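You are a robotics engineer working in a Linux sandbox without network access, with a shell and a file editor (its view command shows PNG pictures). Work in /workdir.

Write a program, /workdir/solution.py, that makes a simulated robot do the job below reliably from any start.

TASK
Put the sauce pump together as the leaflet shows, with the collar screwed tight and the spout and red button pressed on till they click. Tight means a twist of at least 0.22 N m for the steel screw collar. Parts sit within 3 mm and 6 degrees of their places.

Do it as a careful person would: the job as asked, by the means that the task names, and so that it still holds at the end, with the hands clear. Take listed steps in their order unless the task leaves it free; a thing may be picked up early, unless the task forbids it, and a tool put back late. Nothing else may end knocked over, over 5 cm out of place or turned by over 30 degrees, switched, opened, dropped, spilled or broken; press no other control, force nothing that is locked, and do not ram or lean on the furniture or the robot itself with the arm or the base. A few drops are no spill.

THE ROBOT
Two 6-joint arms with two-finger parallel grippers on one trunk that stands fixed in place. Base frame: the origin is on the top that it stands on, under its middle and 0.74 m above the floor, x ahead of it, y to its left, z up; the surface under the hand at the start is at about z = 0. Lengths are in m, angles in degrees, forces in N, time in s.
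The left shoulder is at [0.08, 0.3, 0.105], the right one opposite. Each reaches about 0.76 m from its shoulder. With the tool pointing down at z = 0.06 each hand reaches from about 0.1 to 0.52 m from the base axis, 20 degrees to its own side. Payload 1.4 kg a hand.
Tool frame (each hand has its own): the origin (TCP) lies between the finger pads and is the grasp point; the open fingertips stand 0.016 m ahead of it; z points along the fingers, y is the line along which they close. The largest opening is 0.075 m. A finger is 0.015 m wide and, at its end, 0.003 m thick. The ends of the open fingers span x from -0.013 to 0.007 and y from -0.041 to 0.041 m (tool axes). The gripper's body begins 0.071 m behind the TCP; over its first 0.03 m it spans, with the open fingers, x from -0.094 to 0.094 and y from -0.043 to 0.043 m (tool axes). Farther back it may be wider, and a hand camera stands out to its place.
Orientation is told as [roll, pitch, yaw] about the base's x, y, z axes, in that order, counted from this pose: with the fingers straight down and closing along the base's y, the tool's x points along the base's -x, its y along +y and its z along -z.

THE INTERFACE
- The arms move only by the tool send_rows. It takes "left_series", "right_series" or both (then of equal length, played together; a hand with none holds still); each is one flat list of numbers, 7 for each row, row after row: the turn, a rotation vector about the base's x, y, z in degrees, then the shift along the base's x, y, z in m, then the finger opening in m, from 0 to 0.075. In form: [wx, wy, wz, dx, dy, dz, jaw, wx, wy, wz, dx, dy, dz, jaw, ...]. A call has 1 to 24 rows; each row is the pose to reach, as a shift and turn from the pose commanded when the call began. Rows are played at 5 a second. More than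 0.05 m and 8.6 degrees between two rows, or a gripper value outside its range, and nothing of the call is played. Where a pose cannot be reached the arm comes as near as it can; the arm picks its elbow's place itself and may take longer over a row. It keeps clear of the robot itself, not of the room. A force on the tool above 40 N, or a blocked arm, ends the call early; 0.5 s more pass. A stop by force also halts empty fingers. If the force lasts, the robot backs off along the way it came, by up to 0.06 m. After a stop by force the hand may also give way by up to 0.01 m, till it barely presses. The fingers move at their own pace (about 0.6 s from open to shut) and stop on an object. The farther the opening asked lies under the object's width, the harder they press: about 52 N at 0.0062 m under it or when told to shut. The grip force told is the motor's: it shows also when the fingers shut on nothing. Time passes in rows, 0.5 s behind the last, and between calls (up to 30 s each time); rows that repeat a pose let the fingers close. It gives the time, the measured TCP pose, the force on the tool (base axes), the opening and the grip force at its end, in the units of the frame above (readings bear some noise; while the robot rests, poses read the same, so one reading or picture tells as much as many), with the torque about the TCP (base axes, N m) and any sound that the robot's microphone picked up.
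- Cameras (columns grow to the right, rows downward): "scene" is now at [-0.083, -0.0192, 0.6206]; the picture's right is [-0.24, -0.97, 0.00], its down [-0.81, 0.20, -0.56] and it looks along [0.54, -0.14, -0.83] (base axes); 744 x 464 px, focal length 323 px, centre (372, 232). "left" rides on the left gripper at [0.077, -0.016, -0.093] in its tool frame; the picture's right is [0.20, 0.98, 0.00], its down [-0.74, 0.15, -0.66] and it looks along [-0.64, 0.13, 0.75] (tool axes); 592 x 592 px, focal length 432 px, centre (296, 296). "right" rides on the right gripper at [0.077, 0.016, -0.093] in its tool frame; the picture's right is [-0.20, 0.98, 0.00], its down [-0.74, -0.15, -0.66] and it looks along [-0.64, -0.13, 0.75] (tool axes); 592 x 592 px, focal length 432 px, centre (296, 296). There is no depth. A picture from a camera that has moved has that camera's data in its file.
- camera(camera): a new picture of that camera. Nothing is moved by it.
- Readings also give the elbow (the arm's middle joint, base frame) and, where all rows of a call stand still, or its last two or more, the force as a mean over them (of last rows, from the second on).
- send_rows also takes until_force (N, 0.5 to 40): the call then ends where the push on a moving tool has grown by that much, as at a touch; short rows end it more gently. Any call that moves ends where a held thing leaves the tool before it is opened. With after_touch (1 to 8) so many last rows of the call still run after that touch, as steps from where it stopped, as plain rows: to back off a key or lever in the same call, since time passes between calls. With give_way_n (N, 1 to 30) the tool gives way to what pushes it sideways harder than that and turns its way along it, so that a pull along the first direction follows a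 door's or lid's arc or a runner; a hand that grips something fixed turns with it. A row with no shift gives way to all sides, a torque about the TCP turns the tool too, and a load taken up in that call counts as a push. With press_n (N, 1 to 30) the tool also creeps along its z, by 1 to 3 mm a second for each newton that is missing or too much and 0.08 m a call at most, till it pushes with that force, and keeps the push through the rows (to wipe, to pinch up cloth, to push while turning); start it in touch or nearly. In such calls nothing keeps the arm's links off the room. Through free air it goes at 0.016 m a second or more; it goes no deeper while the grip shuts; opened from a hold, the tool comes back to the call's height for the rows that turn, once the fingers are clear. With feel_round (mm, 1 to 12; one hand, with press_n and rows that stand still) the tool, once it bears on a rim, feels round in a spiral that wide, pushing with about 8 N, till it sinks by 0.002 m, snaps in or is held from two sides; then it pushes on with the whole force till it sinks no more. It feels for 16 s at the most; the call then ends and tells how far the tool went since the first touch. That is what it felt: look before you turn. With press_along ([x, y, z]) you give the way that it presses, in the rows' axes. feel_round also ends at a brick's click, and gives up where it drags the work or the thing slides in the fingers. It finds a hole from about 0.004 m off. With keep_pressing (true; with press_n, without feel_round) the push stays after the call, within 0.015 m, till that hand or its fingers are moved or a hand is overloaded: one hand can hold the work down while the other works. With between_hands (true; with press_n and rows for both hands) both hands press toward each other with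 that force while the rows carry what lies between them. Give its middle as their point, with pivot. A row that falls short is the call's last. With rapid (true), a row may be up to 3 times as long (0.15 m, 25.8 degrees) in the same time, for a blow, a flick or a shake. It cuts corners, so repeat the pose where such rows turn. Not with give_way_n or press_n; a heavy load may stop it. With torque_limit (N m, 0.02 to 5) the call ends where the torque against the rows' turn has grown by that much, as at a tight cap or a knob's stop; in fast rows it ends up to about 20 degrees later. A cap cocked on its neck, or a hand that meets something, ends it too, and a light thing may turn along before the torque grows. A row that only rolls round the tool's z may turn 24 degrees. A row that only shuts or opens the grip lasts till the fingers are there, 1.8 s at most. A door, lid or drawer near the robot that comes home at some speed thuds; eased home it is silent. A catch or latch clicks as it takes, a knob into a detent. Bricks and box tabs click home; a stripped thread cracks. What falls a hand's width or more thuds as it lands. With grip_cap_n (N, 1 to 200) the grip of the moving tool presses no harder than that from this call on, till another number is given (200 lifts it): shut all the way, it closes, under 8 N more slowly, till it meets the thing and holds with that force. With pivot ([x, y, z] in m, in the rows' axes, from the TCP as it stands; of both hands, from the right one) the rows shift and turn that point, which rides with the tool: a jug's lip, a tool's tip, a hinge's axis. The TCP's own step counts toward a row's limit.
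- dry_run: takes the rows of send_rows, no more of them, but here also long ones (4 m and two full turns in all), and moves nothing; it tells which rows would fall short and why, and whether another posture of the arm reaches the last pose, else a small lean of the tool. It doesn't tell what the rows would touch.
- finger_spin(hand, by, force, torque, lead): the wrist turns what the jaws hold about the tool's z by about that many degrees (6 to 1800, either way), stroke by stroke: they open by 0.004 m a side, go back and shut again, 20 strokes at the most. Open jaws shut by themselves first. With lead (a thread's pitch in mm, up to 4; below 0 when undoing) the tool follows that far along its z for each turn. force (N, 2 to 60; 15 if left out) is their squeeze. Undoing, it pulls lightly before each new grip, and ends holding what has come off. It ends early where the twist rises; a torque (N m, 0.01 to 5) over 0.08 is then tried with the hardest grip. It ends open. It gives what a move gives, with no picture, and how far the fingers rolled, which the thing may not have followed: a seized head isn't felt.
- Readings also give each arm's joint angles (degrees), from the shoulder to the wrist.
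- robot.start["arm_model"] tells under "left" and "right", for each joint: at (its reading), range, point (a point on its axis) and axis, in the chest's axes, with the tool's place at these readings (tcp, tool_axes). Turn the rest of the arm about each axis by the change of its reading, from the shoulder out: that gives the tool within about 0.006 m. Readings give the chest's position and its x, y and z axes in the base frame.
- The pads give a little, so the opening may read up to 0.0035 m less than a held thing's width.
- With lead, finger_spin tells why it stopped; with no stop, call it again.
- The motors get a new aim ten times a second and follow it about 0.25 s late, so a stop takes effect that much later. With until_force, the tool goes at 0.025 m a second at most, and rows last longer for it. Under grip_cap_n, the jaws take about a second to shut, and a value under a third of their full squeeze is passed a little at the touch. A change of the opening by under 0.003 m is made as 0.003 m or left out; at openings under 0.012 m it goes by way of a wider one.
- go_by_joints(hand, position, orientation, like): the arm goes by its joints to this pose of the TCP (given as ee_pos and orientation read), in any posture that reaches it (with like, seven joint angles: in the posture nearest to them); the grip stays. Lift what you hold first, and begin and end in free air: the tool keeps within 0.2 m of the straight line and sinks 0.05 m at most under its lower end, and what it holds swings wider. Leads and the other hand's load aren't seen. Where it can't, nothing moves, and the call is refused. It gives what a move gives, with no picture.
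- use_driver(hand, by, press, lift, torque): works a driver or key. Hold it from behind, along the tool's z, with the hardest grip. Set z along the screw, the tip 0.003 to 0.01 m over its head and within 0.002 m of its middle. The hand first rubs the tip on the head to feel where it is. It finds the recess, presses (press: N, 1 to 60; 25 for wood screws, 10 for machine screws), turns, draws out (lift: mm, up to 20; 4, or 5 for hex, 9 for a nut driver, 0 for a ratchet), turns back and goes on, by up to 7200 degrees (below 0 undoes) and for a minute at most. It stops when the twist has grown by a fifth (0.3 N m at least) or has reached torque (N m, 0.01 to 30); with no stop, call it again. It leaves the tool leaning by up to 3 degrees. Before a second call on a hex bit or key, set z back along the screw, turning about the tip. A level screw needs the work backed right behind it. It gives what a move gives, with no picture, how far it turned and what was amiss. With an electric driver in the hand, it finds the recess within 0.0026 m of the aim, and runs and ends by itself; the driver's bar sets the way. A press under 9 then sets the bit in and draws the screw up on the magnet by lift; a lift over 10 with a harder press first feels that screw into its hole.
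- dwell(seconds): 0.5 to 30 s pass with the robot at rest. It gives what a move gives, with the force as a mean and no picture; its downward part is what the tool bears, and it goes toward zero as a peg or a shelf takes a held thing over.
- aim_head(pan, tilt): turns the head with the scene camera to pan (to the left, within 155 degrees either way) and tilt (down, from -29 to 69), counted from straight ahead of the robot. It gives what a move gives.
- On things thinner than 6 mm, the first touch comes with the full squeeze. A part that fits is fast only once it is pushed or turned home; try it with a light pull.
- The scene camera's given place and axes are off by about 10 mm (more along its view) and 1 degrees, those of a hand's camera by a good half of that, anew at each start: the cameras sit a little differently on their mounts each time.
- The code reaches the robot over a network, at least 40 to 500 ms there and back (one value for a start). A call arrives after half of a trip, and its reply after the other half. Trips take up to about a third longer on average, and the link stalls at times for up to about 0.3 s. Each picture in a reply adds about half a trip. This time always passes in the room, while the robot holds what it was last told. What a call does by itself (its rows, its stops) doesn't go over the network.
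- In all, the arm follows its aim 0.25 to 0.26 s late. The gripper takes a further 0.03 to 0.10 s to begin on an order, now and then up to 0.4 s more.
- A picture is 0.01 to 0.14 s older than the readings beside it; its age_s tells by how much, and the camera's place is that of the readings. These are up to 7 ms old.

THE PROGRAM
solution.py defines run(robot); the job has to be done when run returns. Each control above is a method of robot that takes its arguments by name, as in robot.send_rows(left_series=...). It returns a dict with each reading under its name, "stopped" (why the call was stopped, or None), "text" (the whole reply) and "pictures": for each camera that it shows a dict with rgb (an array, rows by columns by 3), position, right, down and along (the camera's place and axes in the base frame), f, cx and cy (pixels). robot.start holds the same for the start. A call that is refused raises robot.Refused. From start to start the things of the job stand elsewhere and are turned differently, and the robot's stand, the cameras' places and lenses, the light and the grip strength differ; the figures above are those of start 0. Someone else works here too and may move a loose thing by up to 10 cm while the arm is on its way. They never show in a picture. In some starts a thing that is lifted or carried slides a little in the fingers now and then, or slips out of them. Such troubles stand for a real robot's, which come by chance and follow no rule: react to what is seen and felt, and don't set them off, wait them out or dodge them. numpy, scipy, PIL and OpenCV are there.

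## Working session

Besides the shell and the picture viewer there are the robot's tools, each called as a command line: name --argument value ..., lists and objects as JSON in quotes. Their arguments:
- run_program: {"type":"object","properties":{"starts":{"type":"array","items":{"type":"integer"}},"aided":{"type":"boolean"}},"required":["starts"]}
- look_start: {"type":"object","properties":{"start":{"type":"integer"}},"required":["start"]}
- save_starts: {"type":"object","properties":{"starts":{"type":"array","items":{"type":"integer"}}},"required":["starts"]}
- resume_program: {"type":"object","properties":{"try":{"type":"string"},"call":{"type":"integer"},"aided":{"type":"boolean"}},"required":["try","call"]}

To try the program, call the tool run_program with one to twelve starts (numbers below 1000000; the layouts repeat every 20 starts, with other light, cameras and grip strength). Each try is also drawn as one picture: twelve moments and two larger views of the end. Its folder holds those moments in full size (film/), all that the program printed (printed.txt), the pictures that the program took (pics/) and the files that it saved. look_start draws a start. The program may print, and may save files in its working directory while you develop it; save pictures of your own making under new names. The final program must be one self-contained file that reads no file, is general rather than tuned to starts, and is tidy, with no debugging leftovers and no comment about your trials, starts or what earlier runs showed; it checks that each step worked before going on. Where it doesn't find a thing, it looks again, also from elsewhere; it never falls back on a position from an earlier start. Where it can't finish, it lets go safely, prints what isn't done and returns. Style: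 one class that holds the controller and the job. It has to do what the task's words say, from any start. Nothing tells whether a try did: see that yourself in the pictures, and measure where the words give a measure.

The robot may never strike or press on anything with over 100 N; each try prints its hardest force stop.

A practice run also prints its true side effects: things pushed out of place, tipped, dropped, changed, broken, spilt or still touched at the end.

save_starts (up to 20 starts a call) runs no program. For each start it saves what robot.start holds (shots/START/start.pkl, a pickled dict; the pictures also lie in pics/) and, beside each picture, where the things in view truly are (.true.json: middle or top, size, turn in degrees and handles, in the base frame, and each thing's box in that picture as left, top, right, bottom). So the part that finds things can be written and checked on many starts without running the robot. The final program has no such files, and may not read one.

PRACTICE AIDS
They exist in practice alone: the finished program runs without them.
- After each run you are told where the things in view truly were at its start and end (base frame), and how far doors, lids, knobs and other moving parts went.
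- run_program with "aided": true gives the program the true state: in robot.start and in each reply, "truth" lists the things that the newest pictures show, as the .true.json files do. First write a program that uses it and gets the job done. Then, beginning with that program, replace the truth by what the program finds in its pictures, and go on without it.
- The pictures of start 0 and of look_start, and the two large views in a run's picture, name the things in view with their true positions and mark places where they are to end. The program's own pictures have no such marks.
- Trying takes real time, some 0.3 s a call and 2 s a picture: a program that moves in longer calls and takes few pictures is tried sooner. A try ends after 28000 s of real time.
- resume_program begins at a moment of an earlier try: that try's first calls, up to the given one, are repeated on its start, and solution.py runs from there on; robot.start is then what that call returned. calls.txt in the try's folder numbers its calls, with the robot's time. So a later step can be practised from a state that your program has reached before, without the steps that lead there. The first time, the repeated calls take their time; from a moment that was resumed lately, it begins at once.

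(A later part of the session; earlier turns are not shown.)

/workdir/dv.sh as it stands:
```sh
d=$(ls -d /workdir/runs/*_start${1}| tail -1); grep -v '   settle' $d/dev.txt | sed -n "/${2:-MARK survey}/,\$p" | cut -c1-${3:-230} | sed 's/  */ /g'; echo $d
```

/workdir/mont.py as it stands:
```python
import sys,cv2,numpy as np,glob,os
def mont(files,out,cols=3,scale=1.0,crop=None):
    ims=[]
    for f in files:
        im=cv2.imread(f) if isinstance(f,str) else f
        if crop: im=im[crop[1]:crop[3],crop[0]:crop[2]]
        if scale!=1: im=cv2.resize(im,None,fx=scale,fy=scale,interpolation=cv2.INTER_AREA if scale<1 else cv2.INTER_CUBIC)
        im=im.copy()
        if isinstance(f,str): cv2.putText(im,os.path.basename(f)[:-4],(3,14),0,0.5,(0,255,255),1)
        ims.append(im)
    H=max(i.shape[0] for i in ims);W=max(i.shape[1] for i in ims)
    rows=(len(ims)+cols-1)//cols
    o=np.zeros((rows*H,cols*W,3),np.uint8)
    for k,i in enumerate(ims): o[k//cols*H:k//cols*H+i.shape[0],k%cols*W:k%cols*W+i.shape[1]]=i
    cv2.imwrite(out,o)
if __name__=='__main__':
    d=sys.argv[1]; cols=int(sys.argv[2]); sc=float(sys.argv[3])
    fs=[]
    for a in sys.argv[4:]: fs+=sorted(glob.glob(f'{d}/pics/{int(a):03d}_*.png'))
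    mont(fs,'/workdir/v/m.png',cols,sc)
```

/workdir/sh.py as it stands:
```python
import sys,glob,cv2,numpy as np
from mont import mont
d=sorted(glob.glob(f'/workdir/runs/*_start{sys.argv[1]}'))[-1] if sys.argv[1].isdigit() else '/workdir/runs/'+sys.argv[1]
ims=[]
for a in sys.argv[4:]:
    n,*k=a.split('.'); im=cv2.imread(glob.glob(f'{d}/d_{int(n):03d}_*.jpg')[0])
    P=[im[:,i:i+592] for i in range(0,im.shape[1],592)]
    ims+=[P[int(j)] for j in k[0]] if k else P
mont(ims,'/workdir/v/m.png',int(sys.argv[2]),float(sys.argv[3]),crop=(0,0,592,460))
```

```bash
cd /workdir; sh dv.sh 2 "take collar" 200 | head -90
```

```text
[156 304s] take collar right 0.94 lean 40 False
[160 313s] seen 0.83 [-0.8 0. 0. ] [-0. -0. -0.1 -0. 0.3 0.1 2.6 -0.1 0.8]
[163 321s] shut tcp [ 368.8 -198. 30.8] F [-0.9 -0.1 0.8] T [ 0. -2. -1.] w 48.1 g 60 | 
[165 327s] watch left 0.64 -40.0 50.0 0.3 0.99
[169 332s] sight grip [0.6 0.1 0.3] [ 0.1 -0.1 -0.1] jar [ 0. -0.5] tool [ 2.2 1.7 -1.4] [78 67 89 87 81 78] at [ -4.8 -0.2 216.4]
[176 343s] sight grip [-0. -0. 0.] [-0. -0. 0.] jar [-0.1 0.2] tool [-0. 0.3 0.5] [74 62 96 92 78 78] at [ 0.3 0.1 203.5]
[177 351s] lower [ -0.3 -0.9 168.6][-0. -0.1] tcp [286.7 114.3 200. ] F [-0.1 1. 0.1] T [-3. 0. -2.] w 48.1 g 60 | 
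[178 354s] lower [ 0.4 -0.9 136. ][-0. 0.1] tcp [286.1 113.9 167.4] F [-0.6 1.1 0.9] T [-13. -9. 0.] w 48.1 g 59 | 
[180 357s] stroke right 9.2 11 50
[184 365s] screw 0.59 [ 0.8 -0.2 135.8] [0.8 0.4] -152.4
[192 386s] twist -0.03 tcp [280.3 115.2 170.9] F [-0.6 -1.1 6.8] T [ 0. 10. 0.] w 47.7 g 60 | 
[196 395s] screw 0.58 [ 0.9 0.1 134.3] [ 0.7 -0.5] -152.4
[201 409s] twist 0.01 tcp [281.9 114.9 163.6] F [-1.7 -2.1 4.8] T [ 12. -14. 4.] w 48.2 g 60 | 
[205 418s] screw 0.52 [ 0.8 0.6 133.3] [-0.8 -0.4] -153.1
[210 432s] twist 0.05 tcp [281.4 114.6 162.9] F [-1.7 -0.9 8.3] T [ 11. -32. 3.] w 47.5 g 60 | 
[214 440s] screw 0.5 [ 0.8 0.9 132.3] [ 0.1 -0.5] -153.3
[217 448s] TROUBLE collar the collar isn't tight yet
[217 448s] MARK trouble_217
[218 448s] stroke right 9.2 11 50
[221 456s] screw 0.65 [ 0.9 0.5 132.3] [ 0.8 -0.4] -153.3
[226 474s] twist 0.0 tcp [280.8 113.1 162.7] F [-0.8 -2.4 5.3] T [ 22. -17. -1.] w 48.1 g 60 | 
[230 482s] screw 0.58 [ 1. 0.6 130.8] [ 1.2 -1.4] -154.0
[236 498s] twist 0.07 tcp [279.6 112.8 161.5] F [-0.7 -1.7 3.6] T [38. -1. 2.] w 47.9 g 60 | 
[240 506s] screw 0.62 [ 1.3 0.8 129.8] [-0.3 -0.5] -153.3
[246 522s] twist 0.05 tcp [279.4 111.8 162.9] F [-2.3 -1.8 5.2] T [ 13. -13. 1.] w 48.1 g 60 | 
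[250 530s] screw 0.58 [ 0.8 1.2 128.9] [-0.7 -0.6] -153.4
[255 544s] twist 0.07 tcp [279.7 111.4 159.8] F [-0.7 -1.2 5.9] T [ -1. -17. 5.] w 48.1 g 59 | 
[259 553s] screw 0.54 [ 0.6 1.4 128.1] [-0.2 -1. ] -152.9
[266 570s] twist -0.01 tcp [277.7 110.6 160.4] F [-0.9 -3.3 3.5] T [ 15. -18. 7.] w 47.5 g 60 | 
[270 578s] screw 0.52 [ 0.6 1.5 127.2] [0.3 0.3] -153.0
[275 592s] twist 0.02 tcp [280.5 111.4 159.8] F [-0.9 -1.5 5.7] T [ 1. -13. -1.] w 48.2 g 59 | 
[279 600s] screw 0.51 [ 0.4 1.5 126.5] [0.4 0.7] -153.6
[284 614s] twist 0.03 tcp [279.4 111.3 157.1] F [-1.8 -3.3 4.4] T [ 20. -16. 1.] w 47.9 g 59 | 
[288 623s] screw 0.47 [ 0.5 1.5 125.7] [ 0.3 -0.5] -153.1
[291 631s] TROUBLE collar the collar isn't tight yet
[291 631s] MARK trouble_291
[292 631s] stroke right 9.2 11 50
[295 639s] screw 0.64 [ 0.6 1.2 126.4] [ 0.4 -0. ] -153.1
[301 658s] STOPPED tcp [279.8 114.6 158.8] F [-0.5 1.4 0.7] T [13. -6. 1.] w 47.9 g 60 | stopped in row 7 (right hand): the torque grew by the amount asked; the commanded pose is now the measured o
[301 658s] twist -0.04 tcp [279.8 114.6 158.8] F [-0.5 1.4 0.7] T [13. -6. 1.] w 47.9 g 60 | stopped in row 7 (right hand): the torque grew by the amount asked; the commanded pose is now the measur
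[302 659s] further tcp [277.2 115.8 156.8] F [-0.4 -2.6 5.6] T [30. 1. 14.] w 47.9 g 60 | 
[303 661s] further tcp [275.8 116.8 157.1] F [ 0.5 -2.2 4.7] T [20. -6. 30.] w 47.9 g 60 | 
[304 663s] further tcp [273.7 118.1 157.3] F [ 0.2 -1.5 5.2] T [ 5. -4. 29.] w 47.9 g 59 | 
[308 672s] screw 0.29 [ 0.4 1.2 125.7] [-0.6 0.7] -155.3
[311 680s] TROUBLE collar the collar isn't tight yet
[311 680s] MARK trouble_311
[312 680s] stroke right 8.9 11 50
[315 688s] screw 0.63 [ 0.3 1. 125.8] [1.8 0.4] -159.2
[320 700s] STOPPED tcp [284.6 111.2 155. ] F [-2.6 -3.5 0.5] T [15. -8. 5.] w 47.9 g 60 | stopped in row 3 (right hand): the torque grew by the amount asked; the commanded pose is now the measured o
[320 700s] twist 0.28 tcp [284.6 111.2 155. ] F [-2.6 -3.5 0.5] T [15. -8. 5.] w 47.9 g 60 | stopped in row 3 (right hand): the torque grew by the amount asked; the commanded pose is now the measure
[321 702s] further tcp [283.9 109.5 153.5] F [1.7 0.4 6.4] T [-1. 7. 29.] w 47.9 g 59 | 
[322 704s] further tcp [282.1 108.3 153.4] F [ 1.7 -0.5 6.8] T [ 2. 5. 37.] w 47.9 g 60 | 
[323 706s] further tcp [279.9 106.7 153.6] F [ 2.1 -0.7 8.1] T [10. 12. 38.] w 47.9 g 59 | 
[328 718s] screw 0.15 [ 0.5 0.9 124.6] [-0.1 -0.5] -159.3
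[331 726s] TROUBLE collar the collar isn't tight yet
[331 726s] MARK trouble_331
[332 726s] stroke right 8.9 12 60
[335 734s] screw 0.47 [ 0.1 0.7 124.8] [-0.1 0.3] -170.4
[338 744s] TROUBLE collar the collar isn't tight yet
[338 744s] MARK trouble_338
[339 744s] stroke right 8.8 12 60
[342 753s] screw 0.45 [ 0.1 0.5 124.6] [ 0.1 -0.3] -170.2
[345 763s] TROUBLE collar the collar isn't tight yet
[345 763s] MARK trouble_345
[346 763s] stroke right 8.7 12 60
[349 772s] screw 0.49 [ 0.1 0.5 124.7] [0. 0.1] -170.2
[352 782s] TROUBLE collar the collar isn't tight yet
[352 782s] MARK trouble_352
[353 782s] stroke right 8.7 12 60
[356 790s] screw 0.47 [ 0.3 0.5 124.6] [0.1 0. ] -170.2
[359 800s] TROUBLE collar the collar isn't tight yet
[359 800s] MARK trouble_359
[360 800s] TRUE jar [0.276, 0.114, 0.068] yaw -169.0 tilt 0 [0.012, 0.124]
[360 800s] TRUE lid [0.276, 0.114, 0.133] yaw 9.0 tilt 0 [0.116, 0.15]
[360 800s] TRUE barrel [0.275, 0.114, 0.105] yaw -172.0 tilt 0 [0.053, 0.158]
[360 800s] TRUE piston [0.275, 0.114, 0.17] yaw -13.0 tilt 0 [0.13, 0.21]
[360 800s] TRUE collar [0.276, 0.114, 0.15] yaw 88.0 tilt 0 [0.137, 0.163]
[360 800s] TRUE spout [0.286, -0.16, 0.029] yaw 165.0 tilt 0 [0.012, 0.046]
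[360 800s] TRUE button [0.467, -0.18, 0.02] yaw -108.0 tilt 0 [0.012, 0.027]
[360 800s] END
/workdir/runs/030_start2
```

```bash
cd /workdir && python3 sh.py 2 3 0.8 184 214 288 308 335 356; for s in 2 10 12; do stat -c '%y %n' runs/030_start$s/pics/000_scene.png runs/030_start$s/st_survey.pkl runs/030_start$s/st_piston.pkl runs/030_start$s/dev.txt runs/030_start$s/film.png | cut -c12-19,36-; ls runs/030_start$s/pics/*.png | wc -l; done; sh dv.sh 10 "take collar" 200 | grep -E "stroke|screw|further|STOP|twist" | cut -c1-110; sh dv.sh 12 "take collar" 200 | cut -c1-150
```

```text
00:00:00 runs/030_start2/pics/000_scene.png
04:07:46 runs/030_start2/st_survey.pkl
04:15:13 runs/030_start2/st_piston.pkl
04:34:51 runs/030_start2/dev.txt
00:00:00 runs/030_start2/film.png
118
00:00:00 runs/030_start10/pics/000_scene.png
04:07:42 runs/030_start10/st_survey.pkl
04:13:40 runs/030_start10/st_piston.pkl
04:38:02 runs/030_start10/dev.txt
00:00:00 runs/030_start10/film.png
122
00:00:00 runs/030_start12/pics/000_scene.png
04:07:37 runs/030_start12/st_survey.pkl
04:14:38 runs/030_start12/st_piston.pkl
04:37:06 runs/030_start12/dev.txt
00:00:00 runs/030_start12/film.png
121
[190 282s] stroke right 9.5 11 45
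[194 288s] screw 0.71 [ 1.6 -0.3 135.1] [0.6 0.1] -89.6
[199 302s] twist 0.02 tcp [305.3 -12.7 165.1] F [-0.1 -2.1 3.7] T [ 2. -24. 8.] w 48.1 g 50 | 
[203 310s] screw 0.74 [ 2.3 -0. 134. ] [ 1.1 -1.3] -90.2
[208 321s] twist 0.0 tcp [305.4 -14.1 163.4] F [-1.8 -1.7 5.2] T [ 2. -14. 4.] w 48.1 g 50 | 
[212 329s] screw 0.71 [ 2.6 0.1 133.1] [-0.3 -0.2] -90.2
[218 341s] twist 0.03 tcp [304.1 -14.2 163.7] F [-1.1 -1. 5.5] T [17. 0. 2.] w 48.1 g 50 | 
[222 348s] screw 0.72 [ 2.8 0.2 132.2] [ 0.1 -0.5] -89.9
[227 360s] twist 0.06 tcp [304.6 -14. 163.7] F [-1.3 0.3 6. ] T [ -1. -26. 7.] w 47.7 g 50 | 
[231 367s] screw 0.73 [ 2.9 0.1 131.2] [0.2 0.3] -89.8
[238 381s] twist 0.07 tcp [304.7 -14. 163.1] F [ 0.1 -0.4 6.1] T [-13. 9. 7.] w 48.5 g 50 | 
[242 388s] screw 0.74 [ 2.9 0.2 130.5] [0.1 0.4] -89.6
[247 400s] twist 0.04 tcp [304.4 -13.9 160.7] F [-1.6 -1.1 4.4] T [ 3. -8. 3.] w 47.7 g 50 | 
[251 407s] screw 0.72 [ 2.8 0.2 129.5] [ 0.2 -0.3] -89.8
[256 419s] twist -0.03 tcp [304.7 -13.8 157.6] F [-1.1 -0.2 5.8] T [ 13. -18. 6.] w 47.7 g 50 | 
[260 426s] screw 0.74 [ 2.8 -0.6 128.6] [-0.2 -0.4] -89.8
[266 438s] twist 0.03 tcp [303.5 -13.8 160. ] F [-2.4 1.2 6.5] T [ 3. -20. 3.] w 48.1 g 50 | 
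[270 446s] screw 0.73 [ 2.9 -0.7 127.7] [-0.1 0.5] -90.2
[275 457s] twist 0.05 tcp [303.6 -13.2 158.3] F [-1.3 -0.9 5.2] T [ 4. -2. 2.] w 47.7 g 49 | 
[279 465s] screw 0.77 [ 3.3 -0.4 127. ] [-0.5 0.9] -90.7
[284 476s] twist 0.05 tcp [303.2 -13.2 156.9] F [-1.6 -0.3 5.1] T [-17. -23. -1.] w 48.5 g 50 | 
[288 484s] screw 0.77 [ 3.2 -1.1 126.3] [ 0.5 -0.1] -91.3
[293 495s] twist 0.06 tcp [303.9 -13.3 155.6] F [-1.4 -1.4 4.3] T [ 6. -31. 16.] w 48.1 g 50 | 
[297 502s] screw 0.78 [ 3. -0.7 125.3] [-0.4 -0.4] -91.4
[301 508s] STOPPED tcp [311.8 -21.1 155. ] F [-0.4 0.1 -0.1] T [-14. 10. 3.] w 47.7 g 50 | stopped in row 4 (r
[301 508s] twist 0.21 tcp [311.8 -21.1 155. ] F [-0.4 0.1 -0.1] T [-14. 10. 3.] w 47.7 g 50 | stopped in row 4
[302 509s] further tcp [309.4 -22.9 153.8] F [ 1.8 -0.6 6.4] T [ 6. 11. 29.] w 47.7 g 50 | 
[303 510s] further tcp [307.2 -23.7 153.8] F [ 2. -1.5 6. ] T [19. -1. 35.] w 47.7 g 50 | 
[304 512s] further tcp [304.9 -24.7 154. ] F [ 1.8 -0.8 6.7] T [22. 11. 30.] w 47.7 g 50 | 
[309 522s] screw 0.3 [ 3. -0.7 125. ] [ 0.5 -1.1] -91.9
[313 529s] stroke right 9.1 11 40
[316 535s] screw 0.77 [ 2.3 -0. 125.1] [ 1. -0.2] -100.2
[320 543s] STOPPED tcp [306.8 -20.1 157.3] F [-1.9 -1.7 -1.2] T [13. -7. 0.] w 48.1 g 50 | stopped in row 3 (r
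[320 543s] twist 0.26 tcp [306.8 -20.1 157.3] F [-1.9 -1.7 -1.2] T [13. -7. 0.] w 48.1 g 50 | stopped in row 3
[321 544s] further tcp [305.5 -21.9 156.2] F [-1.4 -0.9 4.7] T [ 8. 17. 22.] w 48.1 g 50 | 
[322 546s] further tcp [303.5 -22.7 156.2] F [ 1.7 -0.4 6.3] T [ 5. 6. 43.] w 48.1 g 50 | 
[323 547s] further tcp [301.7 -23.6 156.1] F [ 1.6 -0.9 7.4] T [ 7. 14. 37.] w 48.1 g 50 | 
[328 558s] screw 0.13 [ 2.4 -0.4 124.5] [-0.7 -0.2] -100.0
[332 564s] stroke left 9.3 12 60
[335 570s] screw 0.53 [ 1.3 -1.2 125.1] [-1.2 0.4] -111.2
[339 579s] STOPPED tcp [294.6 -10.4 154.7] F [-0.2 1.9 0.2] T [ 3. -5. 0.] w 47.7 g 49 | stopped in row 4 (lef
[339 579s] twist 0.27 tcp [294.6 -10.4 154.7] F [-0.2 1.9 0.2] T [ 3. -5. 0.] w 47.7 g 49 | stopped in row 4 (
[340 580s] further tcp [292.9 -8.6 151.9] F [-3. 0.3 4.6] T [ -8. -27. 32.] w 47.7 g 50 | 
[341 582s] further tcp [293. -6.7 151.8] F [-1.6 -1.4 6.6] T [-6. 1. 33.] w 47.7 g 50 | 
[342 583s] further tcp [293.7 -4.2 151.7] F [-2. -1.1 6.8] T [-3. -5. 36.] w 48.1 g 50 | 
[347 595s] screw 0.47 [ 1.5 -1. 125.6] [ 0.6 -1.4] -111.7
[351 602s] stroke right 9.2 11 45
[354 608s] screw 0.72 [ 1. -0.6 125.3] [ 0.4 -0. ] -128.9
[358 616s] STOPPED tcp [297.8 -12.9 157.8] F [-0.3 -0.4 -1.5] T [ 3. 4. -1.] w 47.7 g 50 | stopped in row 4 (r
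[358 616s] twist 0.26 tcp [297.8 -12.9 157.8] F [-0.3 -0.4 -1.5] T [ 3. 4. -1.] w 47.7 g 50 | stopped in row 4
[359 618s] further tcp [296.1 -15.6 155.6] F [ 2.2 -3. 8.1] T [28. 5. 35.] w 47.7 g 50 | 
[360 619s] further tcp [294. -16.1 155.6] F [ 1.1 -1.9 8.3] T [19. -5. 35.] w 47.7 g 50 | 
[361 620s] further tcp [292.3 -17.2 156.1] F [ 3.1 -0.6 7.6] T [-11. 25. 54.] w 47.7 g 49 | 
[366 631s] screw 0.18 [ 0.8 -0.4 126. ] [-0.7 -0.3] -129.5
[370 638s] stroke right 9.4 11 45
[373 644s] screw 0.69 [ 0.8 -0.5 125.1] [-0.4 0.1] -144.8
[379 654s] STOPPED tcp [288. -16.7 157.1] F [-0.3 -0.7 -0.5] T [-2. 10. 8.] w 48.1 g 49 | stopped in row 4 (ri
[379 654s] twist 0.28 tcp [288. -16.7 157.1] F [-0.3 -0.7 -0.5] T [-2. 10. 8.] w 48.1 g 49 | stopped in row 4 
[380 656s] further tcp [285.8 -19.3 155.4] F [ 2.1 -1.5 6.1] T [ 3. 21. 35.] w 48.1 g 49 | 
[381 657s] further tcp [283.3 -20.2 155.6] F [-0.2 -1.8 6.9] T [14. 1. 29.] w 48.1 g 50 | 
[382 659s] further tcp [280.9 -21.6 155.9] F [ 4.1 -1.8 9.8] T [-2. 31. 69.] w 48.1 g 50 | 
[387 670s] screw 0.1 [ 0.8 -0.7 124.1] [ 0.2 -0.6] -145.1
[391 676s] stroke left 9.2 12 50
[394 682s] screw 0.79 [ 0.9 -1. 124.8] [-1. -0.6] -162.9
[398 690s] STOPPED tcp [277.9 -15.5 154.7] F [-1.1 0.9 -0.1] T [ 8. -11. 4.] w 47.7 g 49 | stopped in row 3 (l
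[398 690s] twist 0.3 tcp [277.9 -15.5 154.7] F [-1.1 0.9 -0.1] T [ 8. -11. 4.] w 47.7 g 49 | stopped in row 3 
[399 692s] further tcp [275.3 -14.9 152.8] F [-0.5 -2.1 6.7] T [16. 0. 31.] w 47.7 g 49 | 
[400 693s] further tcp [274.7 -13.3 152.5] F [-2.2 -0.3 6.3] T [-18. -10. 36.] w 47.7 g 49 | 
[401 694s] further tcp [274.6 -11.2 152.4] F [-1.4 -2.2 6.6] T [13. -6. 48.] w 47.7 g 49 | 
[406 706s] screw 0.14 [ 1. -0.9 125. ] [ 0.8 -1.2] -163.2
[410 712s] stroke left 9.6 12 55
[413 718s] screw 0.64 [ 1. -1.1 125.6] [-1.3 -0.2] -172.4
[417 727s] STOPPED tcp [272.2 -5.2 155.7] F [ 0.2 2. -2.4] T [ 2. -2. 1.] w 48.1 g 50 | stopped in row 4 (left
[417 727s] twist 0.33 tcp [272.2 -5.2 155.7] F [ 0.2 2. -2.4] T [ 2. -2. 1.] w 48.1 g 50 | stopped in row 4 (l
[418 728s] further tcp [271.8 -3.6 153.2] F [-1.6 -1. 5.1] T [12. -5. 32.] w 48.1 g 50 | 
[419 730s] further tcp [272.7 -1.9 153. ] F [-0.9 -1.2 6.6] T [-9. -6. 39.] w 48.1 g 50 | 
[420 731s] further tcp [273.7 -0.2 152.6] F [-3.7 2.2 5.9] T [-13. -21. 61.] w 48.1 g 50 | 
[425 743s] screw 0.18 [ 1.2 -0.8 123.9] [-0.2 -0.5] -172.6
[429 750s] stroke right 9.0 12 45
[432 757s] screw 0.78 [ 0.7 -0.8 124.9] [-0.1 0.3] 171.5
[437 767s] STOPPED tcp [278.8 -5.7 155. ] F [-1. -0.2 0.4] T [0. 4. 9.] w 47.7 g 48 | stopped in row 5 (right 
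[437 767s] twist 0.38 tcp [278.8 -5.7 155. ] F [-1. -0.2 0.4] T [0. 4. 9.] w 47.7 g 48 | stopped in row 5 (rig
[438 768s] further tcp [277.3 -8.4 153.7] F [ 2.5 -0.7 6.3] T [-5. 19. 34.] w 47.7 g 48 | 
[439 770s] further tcp [275.7 -10.3 153.7] F [ 1.9 -0.7 7.6] T [-5. 16. 42.] w 47.7 g 48 | 
[440 771s] further tcp [273.5 -11.6 153.8] F [ 1.8 -2.3 9.8] T [10. 9. 48.] w 47.7 g 48 | 
[445 782s] screw 0.18 [ 0.6 -0.8 124.8] [-0.5 -1. ] 171.5
[160 276s] take collar right 0.97 lean 35 False
[164 286s] seen 0.81 [-0.1 0.4 0. ] [ 0. -0.3 -0.1 -0.3 0.5 0.2 0.5 0.8 -1. ]
[167 292s] shut tcp [ 316.9 -370.5 30.8] F [0.2 0.1 0.2] T [ 3. -2. 2.] w 48.0 g 54 | 
[169 297s] watch left 0.95 -50.0 50.0 0.3 0.96
[173 302s] sight grip [ 0.1 -0. 0.5] [ 0.4 -0.3 -0.3] jar [ 0. -0.2] tool [-1.5 0.7 0.1] [81 57 94 79 89 75] at [ -0.4 -0.1 217.6]
[180 312s] sight grip [ 0.4 0.2 -0.4] [-0.1 0.1 0. ] jar [-0.2 0.5] tool [ 0.6 -0.9 -0.1] [81 54 90 85 83 75] at [ 1.5 2.2 201.1]
[186 317s] sight grip [-0.2 -0.1 0.2] [ 0. -0.1 -0. ] jar [0.1 0. ] tool [-0.2 0.1 -0.1] [84 52 97 96 84 75] at [ 0.5 0.1 200.4]
[187 324s] lower [ -0.6 -0.3 167.6][ 0.2 -0.3] tcp [217.6 -50.3 198.9] F [-0.1 0.4 0.5] T [-1. 1. -1.] w 48.0 g 53 | 
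[188 326s] lower [ -1.9 -1.5 148.9][2.1 1.1] tcp [218. -49.4 180. ] F [-0.9 -1.2 5.1] T [-16. 9. 1.] w 48.0 g 53 | 
[188 326s] TROUBLE collar the collar is stuck above its place
[188 326s] MARK trouble_188
[193 340s] watch left 0.95 -50.0 50.0 0.3 0.95
[197 345s] sight grip [-0.1 -0. 0.9] [-0.1 -0.5 0.1] jar [ 0.3 -0.1] tool [-0.8 -0.3 0.2] [80 52 90 83 89 77] at [ 0.7 -5.3 217.4]
[201 351s] sight grip [ 0.3 0.1 -0.3] [-0. 0. -0.] jar [0. 0.3] tool [-0. 0. -0.5] [83 54 93 86 83 77] at [ 1.6 1.3 201.2]
[207 356s] sight grip [-0. -0. 0.] [-0. 0. 0.] jar [ 0.1 -0.4] tool [-0.7 0.4 -0.2] [83 51 94 91 83 77] at [ 1.2 -0.1 202.5]
[208 363s] lower [ 0.9 0.5 169.2][0.3 0.1] tcp [216.9 -51.9 201.1] F [1. 0.5 0.1] T [-2. -2. -2.] w 48.0 g 53 | 
[209 365s] lower [ 1. 1.1 137.6][0.4 0.3] tcp [216.9 -52.6 169.5] F [-0.2 -0.3 1. ] T [-2. 3. -2.] w 48.0 g 53 | 
[211 368s] stroke left 8.2 9 35
[215 374s] screw 0.74 [ 1.1 0.3 135. ] [0.1 0.1] -162.5
[220 390s] twist 0.04 tcp [219.3 -45. 164.8] F [-0.3 -0.2 4.5] T [ 3. 15. 2.] w 47.6 g 54 | 
[224 397s] screw 0.71 [ 1.4 0.4 134.1] [ 0.3 -0. ] -162.5
[229 408s] twist 0.04 tcp [220.2 -44.2 163.2] F [ 0.1 -1. 4.4] T [21. 28. 4.] w 48.0 g 54 | 
[233 415s] screw 0.74 [ 1.1 0.3 133.1] [-1. 0.2] -162.9
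[238 426s] twist 0.09 tcp [219.7 -44.4 162. ] F [-1.2 0.9 3.4] T [-28. -4. 4.] w 47.6 g 54 | 
[242 433s] screw 0.73 [ 1. 0.6 132.5] [-0.6 -0.5] -162.9
[247 445s] twist 0.07 tcp [219.9 -43.9 160.7] F [-0.5 -0.3 4.2] T [12. 7. 5.] w 48.0 g 53 | 
[251 452s] screw 0.77 [ 1.1 0.9 132.4] [-0.8 0.5] -162.8
[258 465s] twist 0.0 tcp [218.3 -44. 163.7] F [0.3 0.2 3.5] T [-12. 20. 5.] w 47.6 g 54 | 
[262 472s] screw 0.79 [ 1.2 0.9 131.8] [ 0.4 -0.1] -162.8
[268 485s] twist 0.08 tcp [219.1 -42.6 161.8] F [ 0.5 -0.7 4. ] T [ 9. 19. 3.] w 48.4 g 54 | 
[272 492s] screw 0.77 [ 1. 0.9 131.2] [-0.5 0.1] -162.6
[277 503s] twist 0.05 tcp [218.5 -43.8 161.5] F [0.2 0.9 4.3] T [-19. 20. 2.] w 47.6 g 54 | 
[281 510s] screw 0.77 [ 1. 1.1 130.5] [ 0.1 -0. ] -162.5
[286 521s] twist 0.07 tcp [218.2 -44.3 159.8] F [-0.1 0.4 3.7] T [-12. 20. 1.] w 48.0 g 54 | 
[290 528s] screw 0.76 [ 0.9 1. 130.1] [-0.3 0.5] -162.6
[295 541s] twist 0.02 tcp [217.8 -43. 158.7] F [ 0.3 -0.9 5. ] T [13. 33. 9.] w 47.6 g 53 | 
[299 548s] screw 0.76 [ 0.7 0.7 129.7] [-0.6 0.1] -162.4
[304 561s] twist 0.03 tcp [216.8 -43.2 158.4] F [-0.2 0.6 3.8] T [-17. 19. 9.] w 48.0 g 54 | 
[308 568s] screw 0.76 [ 0.5 0.4 129.9] [-0.2 0.1] -162.0
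[314 580s] twist 0.03 tcp [217.9 -43.1 161.8] F [ 0.3 -0.5 6.2] T [21. 46. 7.] w 47.6 g 54 | 
[318 587s] screw 0.79 [ 0.5 0.3 129.2] [-0.1 -0.1] -162.3
[323 598s] twist 0.08 tcp [217.6 -42.9 159.7] F [ 0.5 -0.1 5.4] T [13. 29. 8.] w 48.0 g 54 | 
[327 605s] screw 0.76 [ 0.6 0.5 128.4] [ 0.7 -0.7] -162.3
[333 618s] twist 0.05 tcp [218.6 -43.2 157.6] F [-0.1 -1.2 4.3] T [18. 29. 6.] w 48.0 g 53 | 
[337 625s] screw 0.79 [ 0.6 0.4 127.9] [-0. 0.3] -162.2
[341 634s] STOPPED tcp [218.7 -43.2 158.8] F [-0.3 1. 0.6] T [ 2. -15. 6.] w 48.0 g 54 | stopped in row 21 (left hand): the torque grew by the amount 
[341 634s] twist 0.01 tcp [218.7 -43.2 158.8] F [-0.3 1. 0.6] T [ 2. -15. 6.] w 48.0 g 54 | stopped in row 21 (left hand): the torque grew by the amou
[342 636s] further tcp [219.5 -41.4 157.3] F [-1.8 0.5 4.7] T [ -2. -19. 33.] w 48.0 g 54 | 
[343 638s] further tcp [220.6 -39.8 157.3] F [-2.5 0. 6.2] T [ 7. 4. 34.] w 48.0 g 54 | 
[344 639s] further tcp [221.5 -37.8 157.1] F [-1.5 0.8 6.4] T [ -1. -12. 38.] w 48.0 g 53 | 
[349 648s] MARK collar
[349 648s] take spout right 0.56 lean 5 [ 31.6 -20.1]
[352 656s] seen 0.92 [-0.2 0.1 0. ] [-0.3 -0.1 -0.1 -0.3 0.8 -0. 0. 1.5 1.9]
[355 662s] shut tcp [ 207.4 -418.4 33.3] F [ 0.3 -0.3 0.2] T [3. 0. 2.] w 30.4 g 54 | 
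[359 671s] down tcp [ 316.9 -201.8 35.2] F [-0.3 -1.5 1.6] T [ 9. -2. 5.] w 30.4 g 54 | 
[361 675s] take spout right 0.86 lean 45 False
[365 682s] seen 0.84 [ 0.2 -1.3 0. ] [-0.1 -0.1 -0.2 -0.5 0.2 -0.4 -1.3 2.7 3.8]
[368 688s] shut tcp [ 315.7 -207.9 32.8] F [-0.3 -0.1 0.4] T [ 2. 0. -1.] w 30.8 g 54 | 
[370 693s] watch left 0.95 -50.0 50.0 0.3 0.6
[374 698s] sight grip [-0.5 0.5 -1.1] [3.8 0.3 3.6] jar [ 0.3 -0.3] tool [-1.3 0.6 2.4] [69 53 93 82 87 75] at [ 1.2 -0. 221.4]
[377 704s] sight grip [-0.6 -0.2 0.6] [-1.4 -0.1 -1.5] jar [ 0. -0.1] tool [-0.7 0.3 0.4] [77 51 99 92 84 75] at [ 0.5 1. 201.4]
[380 706s] sight grip [ 0.2 0.1 -0.2] [0.3 0. 0.3] jar [-0. 0.2] tool [0.2 0.1 0.2] [76 56 98 91 86 76] at [ 0.2 2.2 201.2]
[381 711s] lower [ -0.8 -0.5 189.5][0. 0.1] tcp [219.9 -46.8 219. ] F [0.5 0. 0. ] T [2. 1. 0.] w 30.8 g 54 | 
[382 712s] push 6 [ 0.4 1.7 187.3] tcp [219.2 -49.1 216.8] F [ 0.2 -0.1 8.3] T [-4. 1. -1.] w 30.8 g 54 | 
[383 714s] push 12 [ 0.2 2.8 185.8] tcp [219.6 -50.1 215.3] F [-0.3 0.1 12.8] T [6. 1. 2.] w 30.8 g 53 | 
[384 715s] push 16 [ 1.2 3.6 182.5] tcp [218.9 -50.9 212.1] F [ 0.3 -0.5 17.3] T [ 1. -2. -3.] w 30.8 g 52 | heard: snap
[387 721s] MARK spout
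[387 721s] take button right 0.96 lean 40 False
[391 729s] seen 0.92 [ 0.4 -0.6 0. ] [-0.1 -0. -0.1 -0.2 0.2 0.2 -0.2 1.1 1. ]
[394 735s] shut tcp [ 419.2 -329.1 31.2] F [-0.5 -0.2 0.1] T [ 1. 3. -1.] w 38.2 g 54 | 
[396 741s] watch left 0.98 -60.0 50.0 0.3 0.92
[400 745s] sight grip [-0. -0.1 -1. ] [ 0.6 -0.1 -0.6] jar [0.4 0.1] tool [-1.8 -0. 1.2] [87 72 75 56 78 71] at [ -0.2 -0.9 240.2]
[404 751s] sight grip [ 0.1 0. -0.1] [-0. -0.1 0. ] jar [ 0.1 -0.2] tool [-0.2 -0. -0.7] [92 74 77 66 79 73] at [ 2.3 1.8 220.7]
[405 756s] lower [ -1.7 -1.3 213.3][1. 0.7] tcp [217.7 -43.8 243.6] F [ 1. -0.1 0.9] T [-3. 0. 1.] w 38.2 g 54 | 
[406 757s] push 6 [ 0.6 0.5 211.7] tcp [216.2 -45.9 242.1] F [-0.3 -0.1 6.1] T [-1. -5. -1.] w 38.2 g 54 | 
[407 759s] push 12 [ 1.4 2. 209.6] tcp [215.8 -47.4 240. ] F [-0.3 0.1 13.2] T [-2. -1. 0.] w 38.2 g 54 | heard: snap
[410 764s] MARK button
[413 770s] TRUE jar [0.22, -0.043, 0.068] yaw -167.0 tilt 0 [0.012, 0.124]
[413 770s] TRUE lid [0.219, -0.042, 0.133] yaw -167.0 tilt 0 [0.116, 0.15]
[413 770s] TRUE piston [0.219, -0.042, 0.17] yaw -52.0 tilt 0 [0.13, 0.21]
[413 770s] TRUE collar [0.219, -0.042, 0.15] yaw 150.0 tilt 0 [0.137, 0.163]
[413 770s] TRUE spout [0.21, -0.012, 0.213] yaw -162.0 tilt 0 [0.196, 0.23]
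[413 770s] TRUE button [0.219, -0.042, 0.23] yaw -1.0 tilt 0 [0.222, 0.237]
[413 770s] END
/workdir/runs/030_start12
```

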